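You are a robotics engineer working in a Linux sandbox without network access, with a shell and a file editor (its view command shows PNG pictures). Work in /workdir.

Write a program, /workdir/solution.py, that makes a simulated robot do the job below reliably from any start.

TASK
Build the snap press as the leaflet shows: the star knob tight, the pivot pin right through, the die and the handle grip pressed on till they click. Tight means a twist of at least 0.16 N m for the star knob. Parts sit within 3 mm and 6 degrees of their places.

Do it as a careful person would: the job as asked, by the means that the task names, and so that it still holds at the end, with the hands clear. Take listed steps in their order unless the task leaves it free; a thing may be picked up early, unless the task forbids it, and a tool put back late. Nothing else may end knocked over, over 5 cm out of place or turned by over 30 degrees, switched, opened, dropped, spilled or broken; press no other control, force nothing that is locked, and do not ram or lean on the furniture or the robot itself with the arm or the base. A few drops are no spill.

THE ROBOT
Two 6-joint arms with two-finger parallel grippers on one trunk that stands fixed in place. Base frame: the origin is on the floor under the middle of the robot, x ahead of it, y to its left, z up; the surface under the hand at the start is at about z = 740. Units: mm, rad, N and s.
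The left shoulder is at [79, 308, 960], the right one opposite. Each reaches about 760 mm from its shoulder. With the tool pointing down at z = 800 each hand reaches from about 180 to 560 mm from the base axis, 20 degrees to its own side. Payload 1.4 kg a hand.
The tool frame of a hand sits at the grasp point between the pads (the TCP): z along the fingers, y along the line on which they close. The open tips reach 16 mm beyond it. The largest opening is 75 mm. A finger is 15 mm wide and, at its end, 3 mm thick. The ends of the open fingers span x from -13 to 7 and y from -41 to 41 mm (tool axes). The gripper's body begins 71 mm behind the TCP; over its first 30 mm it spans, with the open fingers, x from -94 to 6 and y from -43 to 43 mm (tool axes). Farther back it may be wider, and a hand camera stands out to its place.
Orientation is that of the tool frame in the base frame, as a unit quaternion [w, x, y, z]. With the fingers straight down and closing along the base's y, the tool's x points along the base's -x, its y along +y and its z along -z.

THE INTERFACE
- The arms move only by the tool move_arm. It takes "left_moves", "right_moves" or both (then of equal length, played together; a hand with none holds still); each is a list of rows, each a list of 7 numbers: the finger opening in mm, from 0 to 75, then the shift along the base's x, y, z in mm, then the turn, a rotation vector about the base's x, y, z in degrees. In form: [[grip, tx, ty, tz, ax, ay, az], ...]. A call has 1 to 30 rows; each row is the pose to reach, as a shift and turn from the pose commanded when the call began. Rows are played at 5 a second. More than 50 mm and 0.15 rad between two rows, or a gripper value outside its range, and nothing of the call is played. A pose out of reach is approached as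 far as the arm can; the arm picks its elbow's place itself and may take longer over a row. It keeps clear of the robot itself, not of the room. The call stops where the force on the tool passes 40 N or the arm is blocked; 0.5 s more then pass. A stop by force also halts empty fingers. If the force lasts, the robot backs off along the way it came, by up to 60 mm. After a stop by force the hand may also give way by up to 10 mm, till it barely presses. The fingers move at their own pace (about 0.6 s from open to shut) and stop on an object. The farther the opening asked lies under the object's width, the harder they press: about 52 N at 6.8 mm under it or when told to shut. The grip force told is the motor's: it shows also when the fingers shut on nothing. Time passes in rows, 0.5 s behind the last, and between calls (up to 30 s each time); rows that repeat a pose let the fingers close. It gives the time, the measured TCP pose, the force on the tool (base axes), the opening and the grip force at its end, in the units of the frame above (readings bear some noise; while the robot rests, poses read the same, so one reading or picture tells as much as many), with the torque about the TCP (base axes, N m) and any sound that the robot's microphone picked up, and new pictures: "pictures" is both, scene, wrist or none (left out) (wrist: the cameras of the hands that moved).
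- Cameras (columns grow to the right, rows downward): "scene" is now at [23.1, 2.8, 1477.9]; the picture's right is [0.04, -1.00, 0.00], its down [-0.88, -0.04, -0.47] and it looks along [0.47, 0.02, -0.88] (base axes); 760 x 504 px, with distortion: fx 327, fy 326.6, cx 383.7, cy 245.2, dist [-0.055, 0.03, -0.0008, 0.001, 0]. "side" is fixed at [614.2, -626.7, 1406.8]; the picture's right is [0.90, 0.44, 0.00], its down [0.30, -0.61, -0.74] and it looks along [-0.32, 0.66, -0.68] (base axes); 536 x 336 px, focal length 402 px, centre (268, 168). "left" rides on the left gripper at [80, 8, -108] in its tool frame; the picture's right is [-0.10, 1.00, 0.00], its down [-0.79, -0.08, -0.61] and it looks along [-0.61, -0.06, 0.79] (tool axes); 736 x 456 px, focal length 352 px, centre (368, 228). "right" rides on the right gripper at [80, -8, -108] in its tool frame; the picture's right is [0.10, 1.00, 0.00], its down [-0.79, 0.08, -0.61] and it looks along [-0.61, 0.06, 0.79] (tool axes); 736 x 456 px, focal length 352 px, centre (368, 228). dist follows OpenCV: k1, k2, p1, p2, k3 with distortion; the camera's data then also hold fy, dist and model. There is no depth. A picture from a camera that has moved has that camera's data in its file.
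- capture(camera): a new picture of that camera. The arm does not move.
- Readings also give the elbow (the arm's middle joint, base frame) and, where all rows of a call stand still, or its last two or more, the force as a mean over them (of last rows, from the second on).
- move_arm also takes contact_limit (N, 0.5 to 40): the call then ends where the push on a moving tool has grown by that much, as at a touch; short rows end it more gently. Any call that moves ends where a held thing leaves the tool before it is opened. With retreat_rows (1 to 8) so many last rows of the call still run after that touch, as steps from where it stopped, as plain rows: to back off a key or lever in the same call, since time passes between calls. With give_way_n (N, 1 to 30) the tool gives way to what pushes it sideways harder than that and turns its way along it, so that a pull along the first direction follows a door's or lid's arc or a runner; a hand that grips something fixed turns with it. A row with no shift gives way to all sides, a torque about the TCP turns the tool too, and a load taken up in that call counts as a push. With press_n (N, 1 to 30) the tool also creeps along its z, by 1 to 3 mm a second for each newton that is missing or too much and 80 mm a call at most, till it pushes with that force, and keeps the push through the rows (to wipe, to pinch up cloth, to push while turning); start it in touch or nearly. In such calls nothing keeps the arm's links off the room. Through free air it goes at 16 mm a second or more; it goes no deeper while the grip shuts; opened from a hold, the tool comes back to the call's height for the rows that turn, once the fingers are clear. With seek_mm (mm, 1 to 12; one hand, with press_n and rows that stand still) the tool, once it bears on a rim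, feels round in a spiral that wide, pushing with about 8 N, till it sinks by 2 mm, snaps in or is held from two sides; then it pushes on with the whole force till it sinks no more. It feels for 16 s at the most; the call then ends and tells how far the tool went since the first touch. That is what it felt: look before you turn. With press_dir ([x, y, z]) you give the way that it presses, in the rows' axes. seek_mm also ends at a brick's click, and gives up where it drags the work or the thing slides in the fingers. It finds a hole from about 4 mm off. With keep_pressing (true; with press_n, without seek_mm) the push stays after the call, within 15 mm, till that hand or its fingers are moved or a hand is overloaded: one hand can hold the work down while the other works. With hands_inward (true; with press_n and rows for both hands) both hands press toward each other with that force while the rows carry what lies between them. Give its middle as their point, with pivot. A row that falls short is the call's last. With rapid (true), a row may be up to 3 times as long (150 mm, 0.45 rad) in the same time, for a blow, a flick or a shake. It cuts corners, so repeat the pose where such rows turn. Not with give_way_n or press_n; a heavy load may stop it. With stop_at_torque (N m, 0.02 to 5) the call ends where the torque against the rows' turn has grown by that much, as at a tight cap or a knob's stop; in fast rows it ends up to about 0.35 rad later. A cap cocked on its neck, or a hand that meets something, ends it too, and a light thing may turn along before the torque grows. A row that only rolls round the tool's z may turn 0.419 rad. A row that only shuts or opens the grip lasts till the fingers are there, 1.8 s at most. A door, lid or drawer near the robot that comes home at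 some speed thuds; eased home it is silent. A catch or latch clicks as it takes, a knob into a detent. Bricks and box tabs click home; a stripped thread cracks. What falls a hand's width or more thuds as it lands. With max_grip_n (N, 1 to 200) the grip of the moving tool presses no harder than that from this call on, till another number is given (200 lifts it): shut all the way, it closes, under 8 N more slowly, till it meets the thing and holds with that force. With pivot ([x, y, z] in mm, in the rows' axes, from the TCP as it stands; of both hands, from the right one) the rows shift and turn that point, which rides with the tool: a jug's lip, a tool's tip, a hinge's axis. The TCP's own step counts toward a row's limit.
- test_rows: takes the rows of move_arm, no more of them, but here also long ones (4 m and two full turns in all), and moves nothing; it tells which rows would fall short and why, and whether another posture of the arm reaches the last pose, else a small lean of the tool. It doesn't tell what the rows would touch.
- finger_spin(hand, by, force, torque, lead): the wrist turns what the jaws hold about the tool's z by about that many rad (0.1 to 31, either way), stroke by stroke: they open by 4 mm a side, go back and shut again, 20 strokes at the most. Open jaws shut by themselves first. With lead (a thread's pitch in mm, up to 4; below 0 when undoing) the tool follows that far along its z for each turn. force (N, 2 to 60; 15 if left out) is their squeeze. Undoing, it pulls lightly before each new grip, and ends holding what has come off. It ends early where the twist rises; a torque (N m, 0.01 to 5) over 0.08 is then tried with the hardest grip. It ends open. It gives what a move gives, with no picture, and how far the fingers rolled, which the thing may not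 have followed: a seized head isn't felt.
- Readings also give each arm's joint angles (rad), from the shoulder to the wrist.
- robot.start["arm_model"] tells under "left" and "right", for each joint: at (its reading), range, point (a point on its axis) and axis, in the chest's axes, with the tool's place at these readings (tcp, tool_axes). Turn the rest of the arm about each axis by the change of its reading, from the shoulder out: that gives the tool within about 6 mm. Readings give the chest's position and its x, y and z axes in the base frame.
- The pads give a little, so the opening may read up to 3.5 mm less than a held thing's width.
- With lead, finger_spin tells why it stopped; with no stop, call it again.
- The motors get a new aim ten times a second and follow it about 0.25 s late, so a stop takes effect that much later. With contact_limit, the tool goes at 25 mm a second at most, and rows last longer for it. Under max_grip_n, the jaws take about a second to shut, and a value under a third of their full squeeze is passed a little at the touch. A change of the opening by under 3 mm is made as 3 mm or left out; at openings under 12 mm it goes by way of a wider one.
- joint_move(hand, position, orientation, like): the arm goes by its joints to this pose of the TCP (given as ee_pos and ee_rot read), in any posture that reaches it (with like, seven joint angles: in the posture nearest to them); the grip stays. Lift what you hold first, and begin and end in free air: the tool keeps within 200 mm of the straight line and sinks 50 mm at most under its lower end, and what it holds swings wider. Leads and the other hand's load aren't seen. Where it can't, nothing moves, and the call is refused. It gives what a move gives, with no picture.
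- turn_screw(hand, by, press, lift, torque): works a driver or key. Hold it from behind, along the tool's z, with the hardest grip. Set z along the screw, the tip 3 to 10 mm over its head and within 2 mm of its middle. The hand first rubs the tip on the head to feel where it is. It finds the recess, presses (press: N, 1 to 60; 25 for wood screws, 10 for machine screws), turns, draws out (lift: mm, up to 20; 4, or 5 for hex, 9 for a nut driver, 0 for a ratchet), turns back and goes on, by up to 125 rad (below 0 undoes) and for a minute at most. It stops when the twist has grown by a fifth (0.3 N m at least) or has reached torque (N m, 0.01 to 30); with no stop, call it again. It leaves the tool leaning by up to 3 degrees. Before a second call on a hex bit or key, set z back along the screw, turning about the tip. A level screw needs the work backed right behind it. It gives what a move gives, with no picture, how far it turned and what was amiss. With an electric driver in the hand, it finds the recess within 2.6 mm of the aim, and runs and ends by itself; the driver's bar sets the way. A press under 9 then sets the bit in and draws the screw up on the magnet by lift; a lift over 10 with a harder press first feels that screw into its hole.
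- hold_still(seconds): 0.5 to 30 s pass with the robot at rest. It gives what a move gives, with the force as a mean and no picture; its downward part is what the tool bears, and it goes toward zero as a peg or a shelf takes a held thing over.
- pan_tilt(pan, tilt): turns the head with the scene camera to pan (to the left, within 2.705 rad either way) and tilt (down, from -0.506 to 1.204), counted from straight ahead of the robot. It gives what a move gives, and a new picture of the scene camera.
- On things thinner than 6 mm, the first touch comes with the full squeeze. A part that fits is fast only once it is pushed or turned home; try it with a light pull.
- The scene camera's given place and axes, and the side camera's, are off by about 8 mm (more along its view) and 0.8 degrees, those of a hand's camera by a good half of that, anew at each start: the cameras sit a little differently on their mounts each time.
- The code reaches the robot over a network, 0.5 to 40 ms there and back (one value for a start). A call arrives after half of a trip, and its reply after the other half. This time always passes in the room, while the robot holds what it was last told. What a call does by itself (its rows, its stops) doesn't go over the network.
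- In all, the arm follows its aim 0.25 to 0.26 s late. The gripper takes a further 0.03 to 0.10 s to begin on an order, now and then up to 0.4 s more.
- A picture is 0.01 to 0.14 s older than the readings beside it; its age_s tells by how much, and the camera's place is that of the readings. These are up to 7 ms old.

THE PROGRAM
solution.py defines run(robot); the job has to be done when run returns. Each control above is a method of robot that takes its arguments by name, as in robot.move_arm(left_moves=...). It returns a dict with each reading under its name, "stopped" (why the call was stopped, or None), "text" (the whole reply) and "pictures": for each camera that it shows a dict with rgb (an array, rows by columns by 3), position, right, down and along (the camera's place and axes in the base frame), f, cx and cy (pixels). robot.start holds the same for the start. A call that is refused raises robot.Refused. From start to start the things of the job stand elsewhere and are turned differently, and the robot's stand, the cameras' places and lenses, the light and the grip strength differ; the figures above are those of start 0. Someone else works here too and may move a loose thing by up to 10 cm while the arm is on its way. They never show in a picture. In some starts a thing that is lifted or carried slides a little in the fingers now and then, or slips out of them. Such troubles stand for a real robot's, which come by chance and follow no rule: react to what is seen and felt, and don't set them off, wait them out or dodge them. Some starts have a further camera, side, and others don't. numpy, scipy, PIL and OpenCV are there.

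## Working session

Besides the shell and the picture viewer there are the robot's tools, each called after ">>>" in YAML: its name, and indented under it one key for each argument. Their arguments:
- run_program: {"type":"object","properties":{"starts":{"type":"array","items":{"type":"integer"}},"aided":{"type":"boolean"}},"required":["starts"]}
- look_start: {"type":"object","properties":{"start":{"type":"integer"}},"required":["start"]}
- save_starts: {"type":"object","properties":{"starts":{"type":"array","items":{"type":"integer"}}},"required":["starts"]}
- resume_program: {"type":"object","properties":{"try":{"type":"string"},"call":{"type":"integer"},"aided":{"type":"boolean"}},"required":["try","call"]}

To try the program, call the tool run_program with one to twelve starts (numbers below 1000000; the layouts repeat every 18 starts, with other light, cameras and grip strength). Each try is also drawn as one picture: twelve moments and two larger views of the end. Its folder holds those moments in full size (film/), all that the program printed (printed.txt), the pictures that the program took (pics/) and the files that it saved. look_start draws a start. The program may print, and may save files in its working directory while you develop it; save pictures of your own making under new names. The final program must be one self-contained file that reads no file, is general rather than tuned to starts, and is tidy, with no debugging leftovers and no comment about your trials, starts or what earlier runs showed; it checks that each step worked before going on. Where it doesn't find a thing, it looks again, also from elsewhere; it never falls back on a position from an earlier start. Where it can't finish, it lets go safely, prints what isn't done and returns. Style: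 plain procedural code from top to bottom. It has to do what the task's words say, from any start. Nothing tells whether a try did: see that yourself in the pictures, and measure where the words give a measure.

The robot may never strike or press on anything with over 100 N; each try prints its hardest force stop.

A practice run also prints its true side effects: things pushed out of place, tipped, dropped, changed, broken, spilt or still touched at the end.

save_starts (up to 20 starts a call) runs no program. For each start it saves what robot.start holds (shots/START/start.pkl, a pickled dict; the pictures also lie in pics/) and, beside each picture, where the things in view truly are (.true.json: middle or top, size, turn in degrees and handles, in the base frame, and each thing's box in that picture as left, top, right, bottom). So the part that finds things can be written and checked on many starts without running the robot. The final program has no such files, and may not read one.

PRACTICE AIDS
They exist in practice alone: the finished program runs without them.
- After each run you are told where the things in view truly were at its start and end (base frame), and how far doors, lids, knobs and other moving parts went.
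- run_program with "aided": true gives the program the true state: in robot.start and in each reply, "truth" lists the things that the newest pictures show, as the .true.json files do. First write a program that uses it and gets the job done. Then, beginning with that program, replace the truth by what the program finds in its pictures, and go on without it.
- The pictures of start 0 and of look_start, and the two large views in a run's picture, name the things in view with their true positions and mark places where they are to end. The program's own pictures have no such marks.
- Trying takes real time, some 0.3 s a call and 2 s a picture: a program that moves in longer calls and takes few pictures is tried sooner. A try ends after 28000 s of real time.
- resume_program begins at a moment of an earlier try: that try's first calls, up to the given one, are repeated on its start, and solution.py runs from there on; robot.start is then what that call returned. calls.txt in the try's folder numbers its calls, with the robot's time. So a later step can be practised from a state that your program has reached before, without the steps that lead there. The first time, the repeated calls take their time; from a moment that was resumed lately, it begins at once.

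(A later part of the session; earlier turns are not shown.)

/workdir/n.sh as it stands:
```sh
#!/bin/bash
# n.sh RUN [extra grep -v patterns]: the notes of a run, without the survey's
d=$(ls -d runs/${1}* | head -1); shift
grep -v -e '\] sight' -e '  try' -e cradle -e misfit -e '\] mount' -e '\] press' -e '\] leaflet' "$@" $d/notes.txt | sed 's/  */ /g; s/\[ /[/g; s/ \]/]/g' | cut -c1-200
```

```bash
cd /workdir; ./n.sh 025 -e anchor -e '] hold' | cut -c1-150 | head -70
```

```text
[584 0] restored 693 [array([-0., -0., 0., 0., -0., 0.]), array([-0., 0., 0., -0., -0., -0.])]
[584 1] plan lever left direct score 0.56 start 1.0 goal 1.0 sure 0.56 w 10.9 lean 62.95 best [1. 1.] [1. 1.]
[587 2] last look lever k069@697 0.63 56 [-0.57 0.41 0.01]
[599 2] at grasp [0. 1.1 0.9 -0.3 -0.1 0.1] [-0.1 -0.8 2.1] 10.2
[603 3] watch [-97.22 -10.91 133.64] own [-7.6 231.25 19.27] 1376
[604 4] measure lever k073@719 0.78 [27, 175] [0.73 0.8] by [1.6 0.6 -1.7 0.7 -0.7 0.6] seat [1.2 0.4 46.2 0.7 -0.4 0.4]
[605 4] measure lever k075@722 0.78 [27, 170] [0.74 0.81] by [0.9 1.3 -0.1 0. 0.1 0.2] seat [0.5 0.9 47.2 0.2 -0.2 0.1]
[605 4] measure lever k077@724 0.78 [27, 169] [0.73 0.81] by [-0.1 -0. 0.1 -0.1 -0. -0.] seat [0.5 0.9 47.3 0.1 -0.3 0.]
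[607 4] measure lever k079@728 0.73 [26, 164] [0.72 0.75] by [-0.1 0.2 -0.1 0. 0.1 -0.1] seat [0.1 1. 34.7 -0. 0. 0.]
[607 4] feed [0.1 1. 34.7 -0. 0. 0.] trails 3.14 f -2.4 F [0.1 -0.2 -1.5] w 10.2 19
[608 4] feed [-0.2 0.8 31.6 -0. 0.1 0.] trails -1.51 f -0.8 F [-0.3 0.9 -1.4] w 10.2 19
[609 4] feed [0.1 0.2 30.4 -0. 0. -0.] trails -0.25 f -0.8 F [0.5 -0.3 0.2] w 10.2 19
[610 4] feed [0.2 0.2 26.4 -0. 0.2 0.1] trails -0.25 f -1.38 F [-0. 0.9 -1.] w 10.2 19
[611 4] feed [0.3 0.7 24.2 0. 0.1 0.1] trails -0.25 f -1.27 F [1.1 -0.7 0.5] w 10.2 19
[612 4] feed [0.3 0.1 21.7 -0.1 0.1 0.1] trails -0.25 f -1.26 F [-0.9 1.1 -0.4] w 10.2 19
[613 4] feed [0.2 0.8 18.7 0. 0.1 0.1] trails -0.25 f -1.47 F [2.11 -0.7 -2.49] w 10.2 19
[614 4] feed [-0.1 0.2 14.4 0. 0.2 0.1] trails -0.25 f -1.19 F [0.5 -0.3 -0.9] w 10.2 19
[615 4] feed [-0.4 -0.3 8.6 0. 0.2 0.1] trails -0.25 f -1.5 F [2.3 0. -1.7] w 10.2 19
[616 4] feed [0.1 -0.1 4.1 0. 0.2 0.1] trails -0.25 f -1.28 F [0. 0.4 -0.6] w 10.2 19
[617 4] feed [0.4 -0.3 1.4 0.1 0.1 0.1] trails -0.25 f -1.4 F [-2.5 0.29 -0.11] w 10.2 19
[618 4] feed [0.6 -0.4 -0.3 -0. 0.1 0.1] trails -0.25 f -1.08 F [2. -0.2 -0.7] w 10.2 19
[620 4] eased [0.7 -0.3 -0.3 -0. 0. 0.1] [0.1 -0. -1.2]
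[620 5] slid? 0.43 0.62 [2.7 0.1 -1. 0.1 0.2 0.1]
[620 5] measure lever k081@743 0.68 [27, 120] [0.69 0.71] by [1.1 -1.7 -1.6 0.6 -0.1 0.3] seat [0.3 -1.3 -1.1 0.1 0.4 -0.1]
[623 5] measure lever k083@748 0.71 [24, 107] [0.72 0.73] by [0.1 -0.1 -0.9 0.1 0.3 0.3] seat [-0.6 0.3 7.6 0.1 0.5 0.2]
[623 5] feed [-0.6 0.3 7.6 0.1 0.5 0.2] trails -3.19 f -2.4 F [-1. 0.8 -0.31] w 10.2 19
[624 5] feed [0.6 -0.8 9.4 -0.2 -0.2 0.1] trails -3.19 f 0.33 F [0.5 0.1 -1.2] w 10.2 19
[625 5] feed [-1.2 1.8 -1.8 0.7 1.3 0.5] trails -3.19 f -2.16 F [0.1 -0.2 0.6] w 10.2 19
[627 5] eased [-0.7 -0.6 1.4 0. 0.4 0.1] [1.1 -0.1 -1.9]
[627 5] measure lever k085@754 0.63 [24, 114] [0.64 0.64] by [0.8 0.5 1.5 -0.4 -0.1 -0.] seat [-0. -0.1 2.8 -0.4 0.3 0.]
[630 6] measure lever k087@759 0.68 [26, 118] [0.67 0.71] by [-0.2 0.4 -0.5 0.2 -0.2 0.] seat [-0.7 1.2 6.6 0.5 -0.3 -0.]
[630 6] feed [-0.7 1.2 6.6 0.5 -0.3 -0.] trails -4.54 f -2.4 F [0.31 -0.21 -2.5] w 10.2 19
[631 6] feed [0.5 -0.3 6.9 0.1 -0.7 -0.] trails -4.54 f -0.31 F [-0.1 0. 0.7] w 10.2 19
[632 6] feed [-0.4 0.5 -0.6 0.3 -0.1 0.1] trails -4.54 f -1.29 F [1.1 0.6 0.1] w 10.2 19
[634 6] eased [-0.1 -0.6 1.6 0. -0.6 -0.3] [-2.7 0.98 -2.41]
[634 6] measure lever k089@765 0.54 [23, 117] [0.69 0.52] by [0.1 -0.8 0.1 -0.1 0.1 0.2] seat [-0.1 -1.3 1.8 -0.1 -0.5 -0.1]
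[636 6] measure lever k091@769 0.69 [25, 115] [0.69 0.71] by [-0.8 -0.2 0.1 0.1 -0. -0.5] seat [-1. 0. 6.7 0.2 0.1 -0.5]
[636 6] feed [-1. 0. 6.7 0.2 0.1 -0.5] trails -5.09 f -2.4 F [-0.39 -0.42 -3.7] w 10.2 19
[637 6] feed [-0.5 -1.1 7.3 0. -0.2 -0.6] trails -5.09 f -0.17 F [-0.11 0.8 1.1] w 10.2 19
[638 6] feed [-1.4 1.2 -0.1 0.1 0.5 -0.4] trails -5.09 f -1.12 F [0.2 -0.3 0.] w 10.2 19
[640 6] eased [-1.2 -0.1 2.7 -0.2 -0. -0.7] [-0.4 0.49 -1.7]
[640 6] measure lever k093@775 0.57 [27, 112] [0.69 0.56] by [0.7 0.1 0.3 -0.2 0.1 0.5] seat [-0.6 -0. 3.1 -0.4 -0. -0.2]
```

```bash
cd /workdir; ls; wc -l src/*.py; cat build.sh; cat body.py
```

```text
body.py
build.sh
dbg.py
dev.py
ed.py
f_base.py
f_crad.py
f_fing.py
f_head.py
f_kin.py
f_kin2.py
f_kin3.py
f_leaf.py
f_press.py
f_small.py
kin.py
lib0.py
mont.py
n.sh
pics
runs
sf.py
shapefit.py
shots
solution.py
src
src_c4
start0
states
summ.py
t1.py
t10.py
t11.py
t12.py
t13.py
t14.py
t15.py
t16.py
t17.py
t18.py
t19.py
t2.py
t20.py
t21.py
t3.py
t4.py
t5.py
t6.py
t7.py
t8.py
t9.py
v
vcore.py
vk.py
vm.py
   138 src/a_poses.py
   207 src/b_shapes.py
   183 src/c_vision.py
   114 src/d_arm.py
   140 src/e_plan.py
   161 src/f_move.py
   127 src/g_calib.py
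   208 src/h_find.py
   288 src/i_parts.py
   160 src/j_grasp.py
   107 src/k_hold.py
   242 src/l_insert.py
    62 src/m_knob.py
    93 src/x_job.py
    49 src/y_debug.py
  2279 total
#!/bin/bash
cat src/[a-y]_*.py ${1:-src/z_run.py} > solution.py

def run(robot):
    restore(robot, '024', 68)
    for name in ('lever', 'pin', 'grip'):
        fit_part(name)
```

```bash
cd /workdir; cat src/a_poses.py src/b_shapes.py
```

```text
"""Builds the snap press with two arms and their hand cameras.

Order of work: find the press, calibrate each arm against it, survey the table,
then fit die, head, knob, spring, ram, lever, pin and grip, checking each one.
Poses are 4 x 4 matrices in mm. The work frame belongs to the press: its origin
lies on the board under the base, z points up and y from the column to the anvil.
"""
import functools
import math

import cv2
import numpy as np
from scipy.sparse.csgraph import dijkstra
from scipy.spatial import ConvexHull
from scipy.spatial.transform import Rotation

DEG = math.pi / 180
UP = np.array([0., 0., 1.])
rng = np.random.default_rng(0)
state = {}


# ------------------------------------------------------------------ poses

def pose(R=None, p=(0, 0, 0)):
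    T = np.eye(4)
    if R is not None:
        T[:3, :3] = R
    T[:3, 3] = p
    return T


def shift(x, y, z):
    return pose(None, (x, y, z))


def spin(axis, angle):
    """Turns about x, y or z (axis 0, 1 or 2), one for each angle given."""
    angle = np.asarray(angle, float)
    T = np.tile(np.eye(4), angle.shape + (1, 1))
    i, j = (axis + 1) % 3, (axis + 2) % 3
    T[..., i, i] = T[..., j, j] = np.cos(angle)
    T[..., j, i] = np.sin(angle)
    T[..., i, j] = -np.sin(angle)
    return T


def rx(degrees):
    return spin(0, np.radians(degrees))


def ry(degrees):
    return spin(1, np.radians(degrees))


def rz(degrees):
    return spin(2, np.radians(degrees))


def rotation(vector):
    return cv2.Rodrigues(np.asarray(vector, float).reshape(3))[0]


def rotvec(R):
    return Rotation.from_matrix(R).as_rotvec()


def inv(T):
    out = np.zeros_like(T)
    out[..., :3, :3] = np.swapaxes(T[..., :3, :3], -1, -2)
    out[..., :3, 3] = -(out[..., :3, :3] @ T[..., :3, 3:])[..., 0]
    out[..., 3, 3] = 1
    return out


def apply(T, X):
    return np.asarray(X, float) @ T[:3, :3].T + T[:3, 3]


def placed(poses, points):
    """Points carried by each of several poses."""
    return points @ np.swapaxes(poses[..., :3, :3], -1, -2) + poses[..., None, :3, 3]


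def step(d):
    """The pose of a six-vector: a shift and a rotation vector."""
    return pose(rotation(d[3:]), d[:3])


def gap(A, B):
    """The six-vector that leads from pose A to pose B, in A's axes."""
    D = inv(A) @ B
    return np.r_[D[:3, 3], rotvec(D[:3, :3])]


def adjoint(T):
    """Carries a small step made in frame T over to the frame in which T is given."""
    A = np.zeros((6, 6))
    A[:3, :3] = A[3:, 3:] = T[:3, :3]
    A[:3, 3:] = np.cross(T[:3, 3], T[:3, :3].T).T
    return A


def spread(mm, degrees):
    """A pose covariance from standard deviations, one or three of each kind."""
    return np.diag(np.r_[np.broadcast_to(mm, 3), np.radians(np.broadcast_to(degrees, 3))] ** 2)


def norm(v):
    return np.linalg.norm(v, axis=-1)


def unit(v):
    v = np.asarray(v, float)
    return v / np.maximum(norm(v), 1e-9)[..., None]


def angle_between(a, b):
    return np.degrees(np.arccos(np.clip(np.sum(unit(a) * unit(b), -1), -1, 1)))


def swing(a, b):
    """The shortest turn that takes direction a to direction b."""
    return pose(rotation(unit(np.cross(a, b)) * angle_between(a, b) * DEG))


def about(point, turn):
    """A turn made about a point."""
    return pose(None, point) @ turn @ pose(None, -np.asarray(point, float))


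def ramp(x, low, high):
    return np.clip((x - low) / (high - low), 0, 1)


def grid(*axes):
    """Every combination of the given values, as one flat array for each axis."""
    return [a.ravel() for a in np.meshgrid(*axes, indexing='ij')]


# ------------------------------------------------------------------ shapes of the things

PAINTS = ['any', 'green', 'steel', 'brass', 'black', 'red', 'board', 'wood', 'hole', 'finger', 'paper', 'coil', 'none']
SMOOTH, CREASE, DRAWN = range(3)


def ring(r, z, x=0, y=0, n=24):
    a = np.arange(n) * 2 * np.pi / n
    r = r * (1 + (1 - math.cos(math.pi / n)) * 2 / 3)
    return np.c_[x + r * np.cos(a), y + r * np.sin(a), np.full(n, float(z))]


def lathe(profile, x=0, y=0):
    return np.vstack([ring(r, z, x, y) for r, z in profile])


def oblong(x0, x1, y0, y1, z, r=0):
    corners = np.array([[x1 - r, y1 - r], [x0 + r, y1 - r], [x0 + r, y0 + r], [x1 - r, y0 + r]], float)
    a = np.radians(np.arange(4)[:, None] * 90 + ([0, 30, 60, 90] if r else [0]))
    xy = (corners[:, None] + r * np.stack([np.cos(a), np.sin(a)], -1)).reshape(-1, 2)
    return np.c_[xy, np.full(len(xy), float(z))]


def slab(x0, x1, y0, y1, z0, z1, r=0, top=0, foot=0):
    """A block with upright edges of radius r, and rounded at its top and foot."""
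    def layer(inset, z):
        return oblong(x0 + inset, x1 - inset, y0 + inset, y1 - inset, z, max(r - inset, .2) if r else 0)
    low = [layer(foot, z0), layer(.3 * foot, z0 + .3 * foot), layer(0, z0 + foot)] if foot else [layer(0, z0)]
    high = [layer(0, z1 - top), layer(.3 * top, z1 - .3 * top), layer(top, z1)] if top else [layer(0, z1)]
    return np.vstack(low + high)


def solid(points, paint, creases=False):
    """A convex body; only its outline is looked for unless its creases show, too."""
    return dict(V=np.asarray(points, float), paint=paint, creases=creases)


def loop(points, normal, paint):
    """A closed line drawn on a face, with the given paint inside it."""
    return dict(V=np.asarray(points, float), paint=paint, normal=np.asarray(normal, float))


def loop_edges(item):
    P, normal = item['V'], item['normal']
    ends = np.c_[np.arange(len(P)), np.roll(np.arange(len(P)), -1)]
    outward = unit(np.cross(P[ends[:, 1]] - P, normal))
    outward *= np.sign(np.sum(outward * (P - P.mean(0))))
    return ends, np.stack([np.tile(normal, (len(P), 1)), outward], 1), np.full(len(P), DRAWN)


def hull_edges(hull, creases):
    normals = hull.equations[:, :3]
    face, corner = np.nonzero(hull.neighbors > np.arange(len(normals))[:, None])
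    pair = np.stack([normals[face], normals[hull.neighbors[face, corner]]], 1)
    cosine = np.sum(pair[:, 0] * pair[:, 1], 1)
    ends = np.c_[hull.simplices[face, (corner + 1) % 3], hull.simplices[face, (corner + 2) % 3]]
    real = cosine < .99995
    return ends[real], pair[real], np.where((cosine[real] < .8) & creases, CREASE, SMOOTH)


def body(hull, paint):
    """What is needed of a convex solid for hiding and for bumping: planes and a rounded box."""
    P = hull.points[hull.vertices]
    middle, half = (P.max(0) + P.min(0)) / 2, np.ptp(P, axis=0) / 2
    orders = np.array([[0, 1, 2], [1, 2, 0], [2, 0, 1]])
    corners = (half[orders[:, :2]].sum(1) - np.abs(P - middle)[:, orders[:, :2]].sum(2).max(0)) / (2 - math.sqrt(2))
    order = orders[corners.argmax()]
    return dict(V=P, planes=np.unique(hull.equations.round(4), axis=0), paint=paint, middle=middle, order=order,
                radius=norm(P - middle).max(), half=half[order], corner=min(corners.max(), *half[order[:2]]))


def build(*items):
    """A model: the edges of solids and loops, the solids themselves, and points all over them."""
    edges, solids, skin, first = [], [], [], 0
    for item in items:
        paint = PAINTS.index(item['paint'])
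        if 'normal' in item:
            (ends, normals, kind), owner = loop_edges(item), -1
        else:
            hull = ConvexHull(item['V'])
            (ends, normals, kind), owner = hull_edges(hull, item['creases']), len(solids)
            solids.append(body(hull, paint))
            skin += [item['V'][ends[:, 0]] * t + item['V'][ends[:, 1]] * (1 - t) for t in np.linspace(0, 1, 12)]
        edges.append((item['V'], ends + first, normals, kind, np.full(len(ends), owner), np.full(len(ends), paint)))
        first += len(item['V'])
    model = dict(zip(('V', 'ends', 'normals', 'kind', 'owner', 'paint'), map(np.concatenate, zip(*edges))))
    skin = np.vstack(skin)
    model['skin'] = skin[np.unique((skin / 11).round(), axis=0, return_index=True)[1]]
    model['solids'] = solids
    model['middle'] = (model['V'].max(0) + model['V'].min(0)) / 2
    return model


ACROSS = ry(90) @ rz(90)      # takes x, y, z to y, z, x
LENGTHWISE = rx(-90)          # takes z to y
BOARD = (-190, 90, -330, 330)
TABLE_Z = -9


def base_items():
    post = np.vstack([oblong(-w, w, -60 - w, w - 60, z) for w, z in ((11, 85), (11, 110), (9.15, 113.2))])
    return [solid(slab(-42, 42, -100, 105, 0, 16.2, 13.7, 3.8, 3.2), 'green'),
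            solid(slab(-19, 19, -79, -41, 12, 85, 3.8, 3.6), 'green'),
            solid(post, 'steel', True),
            solid(lathe([(3.9, 113.2), (3.9, 128.5), (2.6, 130)], 0, -60), 'steel'),
            solid(lathe([(17, 16.2), (17, 29.3)], 0, 40), 'steel', True),
            loop(ring(5.9, 29.3, 0, 40), UP, 'hole'),
            loop(apply(ACROSS, oblong(-75.2, -44.8, 45.3, 64, -19)), (-1, 0, 0), 'any')]


def board_items():
    """The board that the press stands on, with its holders and cradles."""
    rim = oblong(*BOARD, 0)
    rim = np.vstack([np.linspace(rim[k], rim[(k + 1) % 4], 12, endpoint=False) for k in range(4)])
    blocks = [(13.4, 46.6, 183.4, 216.6, 0, 30), (-144.6, -115.4, 255.4, 284.6, 0, 16), (-64.6, -35.4, 185, 255, 0, 12),
              (-65.5, -44.5, -285, -245, 0, 14), (-61.5, -48.5, -295, -235, 0, 8),
              (-141.8, -118.2, -287.3, -272.7, 0, 16), (-158.5, -147.5, -284, -276, 0, 10.5)]
    return [loop(rim, UP, 'board'), *[solid(slab(*size), 'wood') for size in blocks],
            loop(oblong(21.2, 38.8, 191.2, 208.8, 30), UP, 'hole'),
            loop(oblong(-136.8, -123.2, 263.2, 276.8, 16), UP, 'hole')]


def head_model():
    items = [solid(slab(-19, 19, -22, 120, 0, 30, 6.4, 1.2), 'green'),
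             solid(slab(-7.7, 7.7, 48, 76, 28, 61), 'green', True),
             solid(lathe([(10.4, 30), (10.4, 34)], 0, 100), 'steel'),
             loop(ring(8.4, 34, 0, 100), UP, 'hole'),
             loop(ring(8.4, 0, 0, 100), -UP, 'hole'),
             loop(oblong(-11.4, 11.4, -11.4, 11.4, 30), UP, 'hole'),
             loop(oblong(-11.4, 11.4, -11.4, 11.4, 0), -UP, 'hole')]
    for s in (-1, 1):
        items += [solid(slab(*sorted((6.75 * s, 15 * s)), 48, 76, 28, 87, 1.5, 1.2), 'green'),
                  loop(apply(ACROSS, ring(4.1, 15 * s, 62, 73)), (s, 0, 0), 'hole'),
                  loop(apply(ACROSS, ring(4.1, 6.75 * s, 62, 73)), (-s, 0, 0), 'hole')]
    return build(*items)


def knob_model():
    a = np.radians((np.arange(6)[:, None] * 60 + [-7, 7]).ravel())
    lobes = [np.c_[r * np.cos(a), r * np.sin(a), np.full(12, z)] for r, z in ((16, 6), (17, 8), (17, 20), (15.6, 23))]
    return build(solid(np.vstack(lobes), 'black'), solid(lathe([(13.2, 0), (13.2, 6)]), 'steel'),
                 loop(ring(7, 23), UP, 'any'), loop(ring(4, 23), UP, 'hole'), loop(ring(4, 0), -UP, 'hole'))


def lever_model():
    return build(
        solid(apply(ACROSS, slab(-13.6, 58.5, -12, 12, -5.7, 5.7, 4)), 'black'),
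        solid(apply(LENGTHWISE, lathe([(5.4, 58.5), (5.4, 70.6)])), 'steel'),
        solid(apply(LENGTHWISE, lathe([(9, 70.6), (9, 75.6)])), 'steel'),
        solid(apply(LENGTHWISE, lathe([(5.45, 75.6), (5.45, 116.4), (3.7, 120.4)])), 'steel'),
        *[loop(apply(ACROSS, ring(4.15, 5.7 * s)), (s, 0, 0), 'any') for s in (-1, 1)])


def turned_model(paint, *profiles, loops=()):
    return build(*[solid(lathe(profile), paint) for profile in profiles], *loops)


# A finger in sections: z, front and back x, and outer and inner y beyond the pad's face.
FINGER = np.array([[13.8, 5, -5.5, 2.3, 0], [5, 4.4, -14, 4.8, 0], [-6, 4, -24, 6.6, 0], [-20, 5, -36, 10.5, 1],
                   [-38, 5, -55, 18.2, 2.7], [-52, 4, -90, 25, 3]])


@functools.lru_cache(None)
def fingers(opening):
    items = [solid(slab(-94, 4, -70, 70, -110, -62), 'none')]
    for s in (-1, 1):
        cuts = [[[front, inner, z], [front, outer, z], [back, inner + min(3, .8 * outer), z], [back, inner, z]]
                for z, front, back, outer, inner in FINGER]
        cuts = (np.array(cuts) + [0, opening / 2, 0]) * [1, s, 1]
        items += [solid(np.vstack(cuts[k:k + 2]), 'finger') for k in range(len(cuts) - 1)]
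    return build(*items)


# Each part goes on along its own -z.
MODELS = {
    'base': build(*base_items()),
    'press': build(*base_items(), *board_items()),
    'leaflet': build(solid(slab(1, 170, -210, 210, 0, 304), 'none'),
                     loop(apply(ACROSS, oblong(-210, 210, 0, 304, 0)), (-1, 0, 0), 'paper')),
    'die': turned_model('brass', [(2.8, 0), (5.6, 4.4), (5.6, 11)], [(11, 11), (11, 23), (10, 24)]),
    'head': head_model(),
    'knob': knob_model(),
    'spring': turned_model('coil', [(13, 0), (14, 1.2), (14, 18.8), (13, 20)]),
    'ram': turned_model('steel', [(5.8, 0), (8.1, 4.5), (8.1, 80)], [(14.5, 80), (14.5, 89), (13.5, 90)]),
    'lever': lever_model(),
    'pin': turned_model('brass', [(1.8, 0), (3.7, 3.5), (3.7, 36.5)], [(7.5, 36.5), (7.5, 49.2), (6.7, 50)]),
    'grip': turned_model('red', [(11.5, 0), (11.5, 6), (11, 12)], [(11, 12), (11.5, 50), (11.5, 92), (7.7, 100)],
                         loops=[loop(ring(5.4, 0), -UP, 'hole')]),
}
# Where the weight of each part acts, and its mass in kg.
LOADS = {'die': (0, 0, 15, .04), 'head': (0, 53, 24, .42), 'knob': (0, 0, 12, .03), 'spring': (0, 0, 10, .02),
         'ram': (0, 0, 52, .15), 'lever': (0, 40, 0, .17), 'pin': (0, 0, 33, .03), 'grip': (0, 0, 52, .03)}
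NO_LOAD = np.zeros(4)

# A part's main paint, whether it is round about its z, how it can rest, and where its cradle holds it.
PARTS = {
    'head': dict(paint='green', round=False, rests=[ry(0), ry(90), ry(-90)]),
    'grip': dict(paint='red', round=True, rests=[ry(90), ry(0)], cradle=shift(-50, 170, 17) @ LENGTHWISE),
    'lever': dict(paint='black', round=False, rests=[rx(2.5) @ ry(90), rx(2.5) @ ry(-90), ry(0)], cradle=shift(-55, -290.5, 20)),
    'pin': dict(paint='brass', round=True, rests=[ry(83.5), ry(180)], cradle=shift(-110, -280, 17.5) @ ry(-90)),
    'die': dict(paint='brass', round=True, rests=[ry(0), ry(56), ry(90), ry(180)]),
    'ram': dict(paint='steel', round=True, rests=[ry(0), ry(85.2), ry(180)]),
    'spring': dict(paint='coil', round=True, rests=[ry(0), ry(90)]),
    'knob': dict(paint='black', round=True, rests=[ry(0), rz(30), ry(90), ry(90) @ rz(30), ry(180)]),
}
```

```bash
cd /workdir; cat src/c_vision.py src/d_arm.py
```

```text
# ------------------------------------------------------------------ pictures

def paint_score(colours, paint):
    """How well colours suit a paint, from 0 to 1."""
    r, g, b = colours[..., 0], colours[..., 1], colours[..., 2]
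    top = np.maximum(np.maximum(r, g), b) + 8
    if paint == 'green':
        return ramp((g - np.maximum(r, b * 1.04)) / top, .03, .13) * ramp((g - r) / top, .1, .25)
    if paint == 'red':
        return ramp((r - np.maximum(g, b)) / top, .3, .5) * ramp((g - b) / top, .2, .1)
    if paint == 'brass':
        return ramp((np.minimum(g, r) - b) / top, .25, .42) * ramp((r - g) / top, -.1, 0)
    if paint == 'wood':
        return ramp((r - b) / top, .1, .2) * ramp((r - g) / top, .3, .2)
    if paint == 'board':
        return ramp((b - r) / top, -.12, 0) * ramp((g - b) / top, .2, .1)
    if paint in ('steel', 'coil', 'black', 'finger', 'paper'):
        return ramp((top - 8 - np.minimum(np.minimum(r, g), b)) / (top + 15), .42, .25)
    return np.ones_like(r)


def project(view, X):
    """Pixels of points given in the camera's frame."""
    return X[..., :2] / np.maximum(X[..., 2:], 1e-3) * view['f'] + view['centre']


def in_picture(view, X, border=4):
    uv = project(view, X)
    return (X[..., 2] > 25) & np.all((uv > border) & (uv < np.array(view['rgb'].shape[1::-1]) - 1 - border), -1)


def ray_entry(solid_, eye, rays):
    """At what multiple of their length rays enter a solid; infinite where they miss it."""
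    entry = np.full(len(rays), np.inf)
    middle = solid_['middle'] - eye
    near = np.nonzero(middle @ middle - (rays @ middle) ** 2 / np.sum(rays * rays, 1) < solid_['radius'] ** 2)[0]
    if len(near):
        planes = solid_['planes']
        slope = rays[near] @ planes[:, :3].T + 1e-12
        t = -(planes[:, :3] @ eye + planes[:, 3]) / slope
        first, last = np.where(slope < 0, t, -np.inf).max(1), np.where(slope > 0, t, np.inf).min(1)
        entry[near] = np.where((first < last) & (last > 0), first, np.inf)
    return entry


def outline(view, model, T, others=(), spacing=4.):
    """Points on the visible edges of a model at pose T in the camera's frame, with their normals."""
    V, ends, kind = model['V'], model['ends'], model['kind']
    facing = np.einsum('ekj,ej->ek', model['normals'], unit(inv(T)[:3, 3] - V[ends[:, 0]]))
    rim = (facing[:, 0] * facing[:, 1] < 0) & (kind != DRAWN)
    shown = rim | (kind == CREASE) & (facing.min(1) > .12) | (kind == DRAWN) & (facing[:, 0] > .2)
    shown = np.nonzero(shown & (model['paint'] != PAINTS.index('none')))[0]
    A, B = apply(T, V[ends[shown, 0]]), apply(T, V[ends[shown, 1]])
    length = norm(np.cross(B - A, unit(A + B))) * view['f'] / np.maximum((A[:, 2] + B[:, 2]) / 2, 60)
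    run_up = np.cumsum(length)
    stations = np.arange(spacing / 2, length.sum(), spacing)
    k = np.minimum(np.searchsorted(run_up, stations), len(length) - 1)
    X = B[k] - (B - A)[k] * ((run_up[k] - stations) / length[k])[:, None]
    inside = in_picture(view, X)
    edge, along, X = shown[k][inside], (B - A)[k][inside], X[inside]

    def flat(direction):
        return (direction - X * direction[:, 2:] / X[:, 2:])[:, :2]
    normal = unit(flat(along))[:, ::-1] * [1, -1]
    outward = np.where(kind[edge, None] == DRAWN, model['normals'][edge, 1], model['normals'][edge].sum(1))
    normal *= np.where(np.sum(normal * flat(outward @ T[:3, :3].T), 1) < 0, -1, 1)[:, None]

    # One ray just inside each edge tells if it is hidden, one just outside what lies behind it.
    n, aside = len(X), np.c_[normal, np.zeros(len(X))] * X[:, 2:] / view['f']
    rays = np.vstack([X - .3 * aside, X + 1.5 * aside])
    clear = 1 - .8 / norm(X) - .004 * (kind[edge] == DRAWN)
    seen, behind, depth = np.ones(n, bool), np.zeros(n, int), np.full(n, np.inf)
    for j, (other, place) in enumerate([(model, T)] + list(others)):
        eye, local = inv(place)[:3, 3], rays @ place[:3, :3]
        for number, solid_ in enumerate(other['solids']):
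            entry = ray_entry(solid_, eye, local)
            if j == 0:
                entry[np.tile(model['owner'][edge] == number, 2)] = np.inf
            seen &= (entry[:n] > clear) & (entry[n:] > .96)
            behind[entry[n:] < depth] = solid_['paint']
            depth = np.minimum(depth, entry[n:])
    paint = model['paint'][edge]
    faint = (kind[edge] != DRAWN) & (~rim[edge] | (behind == paint))
    seen &= ~(faint & rim[edge] & (depth < 1.012))
    points = dict(X=apply(inv(T), X), uv=project(view, X), normal=normal, paint=paint, faint=faint, edge=edge)
    return {key: value[seen] for key, value in points.items()}


def edge_gate(paint, inner, outer):
    """How well the colours on the two sides of an edge suit a thing of this paint."""
    within, beyond = paint_score(inner, paint), paint_score(outer, paint)
    darker = ramp((outer.mean(-1) - inner.mean(-1)) / (outer.mean(-1) + 10), -.05, .25)
    if paint in ('green', 'red', 'brass', 'board', 'wood', 'paper'):
        return within * (1 - .9 * beyond)
    if paint in ('black', 'finger'):
        return within * np.maximum(.3 + .7 * darker, 1 - beyond)
    return darker if paint == 'hole' else within


def find_edges(view, points, reach):
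    """The best edges along each point's normal: their offsets in pixels, and their weights."""
    s, normal = np.arange(-reach - 4, reach + 4.01, .5), points['normal']
    colour = 0
    for k in (-1, 0, 1):
        P = (points['uv'] + k * normal[:, ::-1] * [-1, 1])[:, None] + normal[:, None] * s[:, None]
        colour = colour + cv2.remap(view['image'], P.astype(np.float32), None, cv2.INTER_LINEAR,
                                    borderMode=cv2.BORDER_REPLICATE) / 3
    change = colour[:, 3:] - colour[:, :-3]
    grey = change.mean(2)
    slope = np.sqrt(grey ** 2 + 3 * np.mean((change - grey[..., None]) ** 2, 2))
    s, colour = (s[3:] + s[:-3]) / 2, (colour[:, 1:-2] + colour[:, 2:-1]) / 2
    before, peak, after = slope[:, 4:-6], slope[:, 5:-5], slope[:, 6:-4]
    offset = s[5:-5] + .25 * np.clip((after - before) / np.maximum(2 * peak - before - after, 1e-6), -1, 1)
    inner, outer = colour[:, :-10], colour[:, 10:]
    contrast = peak / (12 + .12 * np.maximum(inner.mean(2), outer.mean(2)))
    weight = contrast ** 2 / (contrast ** 2 + .25) * ((peak >= before) & (peak > after))
    weight *= ramp(peak / (cv2.dilate(slope, np.ones((1, 13), np.uint8))[:, 5:-5] + 1e-3), .1, .6)
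    for paint in np.unique(points['paint']):
        i, name = points['paint'] == paint, PAINTS[paint]
        weight[i] *= np.where(points['faint'][i, None], .4 * paint_score(inner[i], name) * paint_score(outer[i], name),
                              .03 + .97 * edge_gate(name, inner[i], outer[i]))
    best = np.argsort(-weight, 1)[:, :5]
    return np.take_along_axis(offset, best, 1), np.take_along_axis(weight, best, 1)


def pull(view, points, edges, T, blur):
    """How the edges found pull on a model at pose T: normal equations for a step, and their support."""
    X, (offset, weight) = apply(T, points['X']), edges
    moved = np.sum((project(view, X) - points['uv']) * points['normal'], 1)
    near = weight * np.exp(-.5 * ((offset - moved[:, None]) / blur) ** 2)
    total = near.sum(1)
    miss = (near * offset).sum(1) / np.maximum(total, 1e-9) - moved
    trust = total / (total + .25) / (blur ** 2 + 1)
    by_shift = np.c_[points['normal'], -np.sum(points['normal'] * X[:, :2], 1) / X[:, 2]] * view['f'] / X[:, 2:]
    by_shift = by_shift @ T[:3, :3]
    J = np.c_[by_shift, np.cross(points['X'], by_shift)]
    return J.T @ (J * trust[:, None]), J.T @ (trust * miss), near.max(1)[~points['faint']]


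WIDE = ((20, (10, 7, 5)), (10, (4, 3, 2)), (5, (2, 1.2, 1)))
NEAR = ((8, (4, 3, 2)), (5, (2, 1.2, 1)))
FINE = ((4, (1.5, 1)),)


def shot(view, camera, slack, others=()):
    """A picture for fitting: its camera's pose, that pose's covariance, and what else stands in it."""
    return dict(view=view, look=inv(camera), slack=slack, others=[(m, inv(camera) @ T) for m, T in others])


def fit(model, T, doubt, shots, rounds=NEAR, prior=None):
    """Lays a model onto the edges in several pictures, from pose T.

    The pose is known beforehand as prior, with covariance doubt. Gives the pose, its covariance,
    the share of its outline that lies on edges, and what each picture says by itself.
    """
    prior, known = T if prior is None else prior, np.linalg.inv(doubt)
    each = [dict(shot=s, T=s['look'] @ T, H=np.zeros((6, 6)), g=np.zeros(6), support=np.zeros(0)) for s in shots]
    H = known
    for reach, blurs in rounds:
        live = []
        for e in each:
            e['points'] = outline(e['shot']['view'], model, e['T'], e['shot']['others'])
            if len(e['points']['X']) >= 6:
                e['edges'] = find_edges(e['shot']['view'], e['points'], reach)
                live.append(e)
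        for blur in np.repeat(blurs, 3):
            H, g = known, -known @ gap(prior, T)
            for e in live:
                e['H'], e['g'], e['support'] = pull(e['shot']['view'], e['points'], e['edges'], e['T'], blur)
                e['g'] = e['g'] + e['H'] @ gap(e['shot']['look'] @ T, e['T'])
                carry = adjoint(inv(e['T']))
                e['slack'] = carry @ e['shot']['slack'] @ carry.T
                e['share'] = np.linalg.inv(np.eye(6) + e['H'] @ e['slack'])
                H, g = H + e['share'] @ e['H'], g + e['share'] @ e['g']
            move = np.linalg.solve(H, g)
            T = T @ step(move)
            for e in live:
                e['g'] = e['g'] - e['H'] @ move
                e['T'] = e['shot']['look'] @ T @ step(e['slack'] @ e['share'] @ e['g'])
    support = np.concatenate([e['support'] for e in each] + [np.zeros(0)])
    return dict(T=T, doubt=np.linalg.inv(H), score=support.sum() / (len(support) + 4), count=len(support), each=each)


# ------------------------------------------------------------------ the arms' geometry

SIDE = {'left': 1, 'right': -1}
OTHER = {'left': 'right', 'right': 'left'}
DOWN = ry(180)
LINKS = [(2, shift(0, 0, 0)), (1, shift(20, 0, 0)), (1, shift(0, 0, 264)),
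         (1, shift(245, 0, 60)), (0, shift(0, 0, -74)), (2, shift(0, 0, 0))]
UPPER, FORE, CROOK = 264, math.hypot(245, 60), math.atan2(245, 60)
FLANGE = shift(-44, 0, -166.3) @ DOWN
LOW = np.array([-2.5, -1.536, -1.536, -3.107, -1.536, -2.059])
HIGH = np.array([2.5, 2.059, 1.483, -.035, 1.536, 2.059])
MIDDLE = np.array([0, .3, .1, -.6, 0, 0])
MASSES = [(1, (0, 0, 132), 1.2), (2, (122, 0, 30), .9), (3, (0, 0, 0), .4), (4, (0, 0, 0), .35),
          (6, (-44, 0, -90), .7)]

# What is calibrated for each arm, and how far off each figure may be at first.
FOOT, TOOL, OFFSET, SCALE, SAG, SLACK = (slice(k, k + 6) for k in range(0, 36, 6))
DOUBT = np.r_[[20] * 3, [.02] * 3, [6] * 3, [.015] * 3, [.045] * 6, [.008] * 6,
              [1e-5, .002, .004, .005, .005, 1e-5], [.0015] * 6]
USUAL = np.zeros(36)
USUAL[SAG] = 0, .001, .004, .005, .005, 0


def chain(q):
    """Frames of the six links and the tool, seen from the arm's foot."""
    q = np.asarray(q, float)
    T, frames = np.eye(4), []
    for k, (axis, link) in enumerate(LINKS):
        T = T @ link @ spin(axis, q[..., k])
        frames.append(T)
    return np.stack(frames + [T @ FLANGE], -3)


def unchain(T):
    """Joint angles for tool poses seen from the arm's foot, and their room to the limits."""
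    wrist = (T @ inv(FLANGE))[..., :3, 3]
    yaw = np.arctan2(wrist[..., 1], wrist[..., 0])
    M = spin(2, -yaw) @ T @ DOWN
    pitch = np.arctan2(M[..., 0, 2], M[..., 2, 2])
    x = np.hypot(wrist[..., 0], wrist[..., 1]) + 74 * np.sin(pitch) - 20
    z = wrist[..., 2] + 74 * np.cos(pitch)
    span = np.hypot(x, z)
    bend = np.arccos(np.clip((span ** 2 - UPPER ** 2 - FORE ** 2) / (2 * UPPER * FORE), -1, 1))
    shoulder = np.arctan2(x, z) - np.arctan2(FORE * np.sin(bend), UPPER + FORE * np.cos(bend))
    elbow = bend - CROOK
    q = np.stack([yaw, shoulder, elbow, pitch - shoulder - elbow,
                  -np.arcsin(np.clip(M[..., 1, 2], -1, 1)), np.arctan2(M[..., 1, 0], M[..., 1, 1])], -1)
    return q, np.minimum(joint_room(q), (UPPER + FORE - span) / 100)


def joint_room(q):
    return np.minimum(q - LOW, HIGH - q).min(-1)


def screws(frames):
    """How the tool shifts and turns for each joint's turn: six columns in the frames' axes."""
    axes = np.array([frames[k, :3, axis] for k, (axis, _) in enumerate(LINKS)])
    return np.c_[np.cross(axes, frames[6, :3, 3] - frames[:6, :3, 3]), axes].T


def weight_torques(q, load):
    """The torques in N m with which the arm's weight, and a load (its place in the tool and its mass), pull on the joints."""
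    frames = chain(q)
    axes = screws(frames)[3:].T
    torque = np.zeros(6)
    for link, centre, mass in MASSES + [(6, load[:3], load[3])]:
        lever = apply(frames[link], centre) - frames[:6, :3, 3]
        torque += (np.arange(6) <= link) * np.sum(np.cross(lever, -UP * mass * .00981) * axes, 1)
    return torque


def error_terms(q, way, load):
    """What each joint's offset, scale, sag and slack are multiplied by."""
    return np.array([np.ones(6), q - MIDDLE, weight_torques(q, load), way])


def joint_error(arm, q, way=np.zeros(6), load=NO_LOAD):
    """How far the joints truly stand from their readings q."""
    return np.sum(arm['model'][OFFSET.start:].reshape(4, 6) * error_terms(q, way, load), 0)


def foot(arm):
    return state['site'] @ arm['foot'] @ step(arm['model'][FOOT])


def frames_at(arm, q):
    """Link and tool frames in the work frame, for true joint angles."""
    frames = foot(arm) @ chain(q)
    frames[..., 6, :, :] = frames[..., 6, :, :] @ step(arm['model'][TOOL])
    return frames


def tool_at(arm, q):
    return frames_at(arm, q)[..., 6, :, :]


def joints_for(arm, T):
    """True joint angles for tool poses in the work frame, and their room to the limits."""
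    q, room = unchain(inv(foot(arm)) @ T @ inv(step(arm['model'][TOOL])))
    read = q - arm['model'][OFFSET]
    span = np.sqrt(UPPER ** 2 + FORE ** 2 + 2 * UPPER * FORE * np.cos(read[..., 2] + CROOK))
    return q, np.minimum(np.minimum(room, joint_room(read)), (UPPER + FORE - span) / 100)


def read_joints(reply, hand):
    """A hand's joint readings in the convention of chain(), sharpened by its position reading."""
    s, r = SIDE[hand], reply[hand + '_joint angles']
    q = np.array([-s * r[0], r[1], r[3] - math.pi / 2, r[4] - math.pi / 2, s * (r[5] - math.pi / 2), s * r[6]])
    frames = shift(60, 300 * s, 960) @ chain(q)
    J = screws(frames)[:3]
    miss = reply[hand + '_ee_pos'] - frames[6, :3, 3]
    return q + J.T @ np.linalg.solve(J @ J.T + np.eye(3) * 300 ** 2, miss)
```

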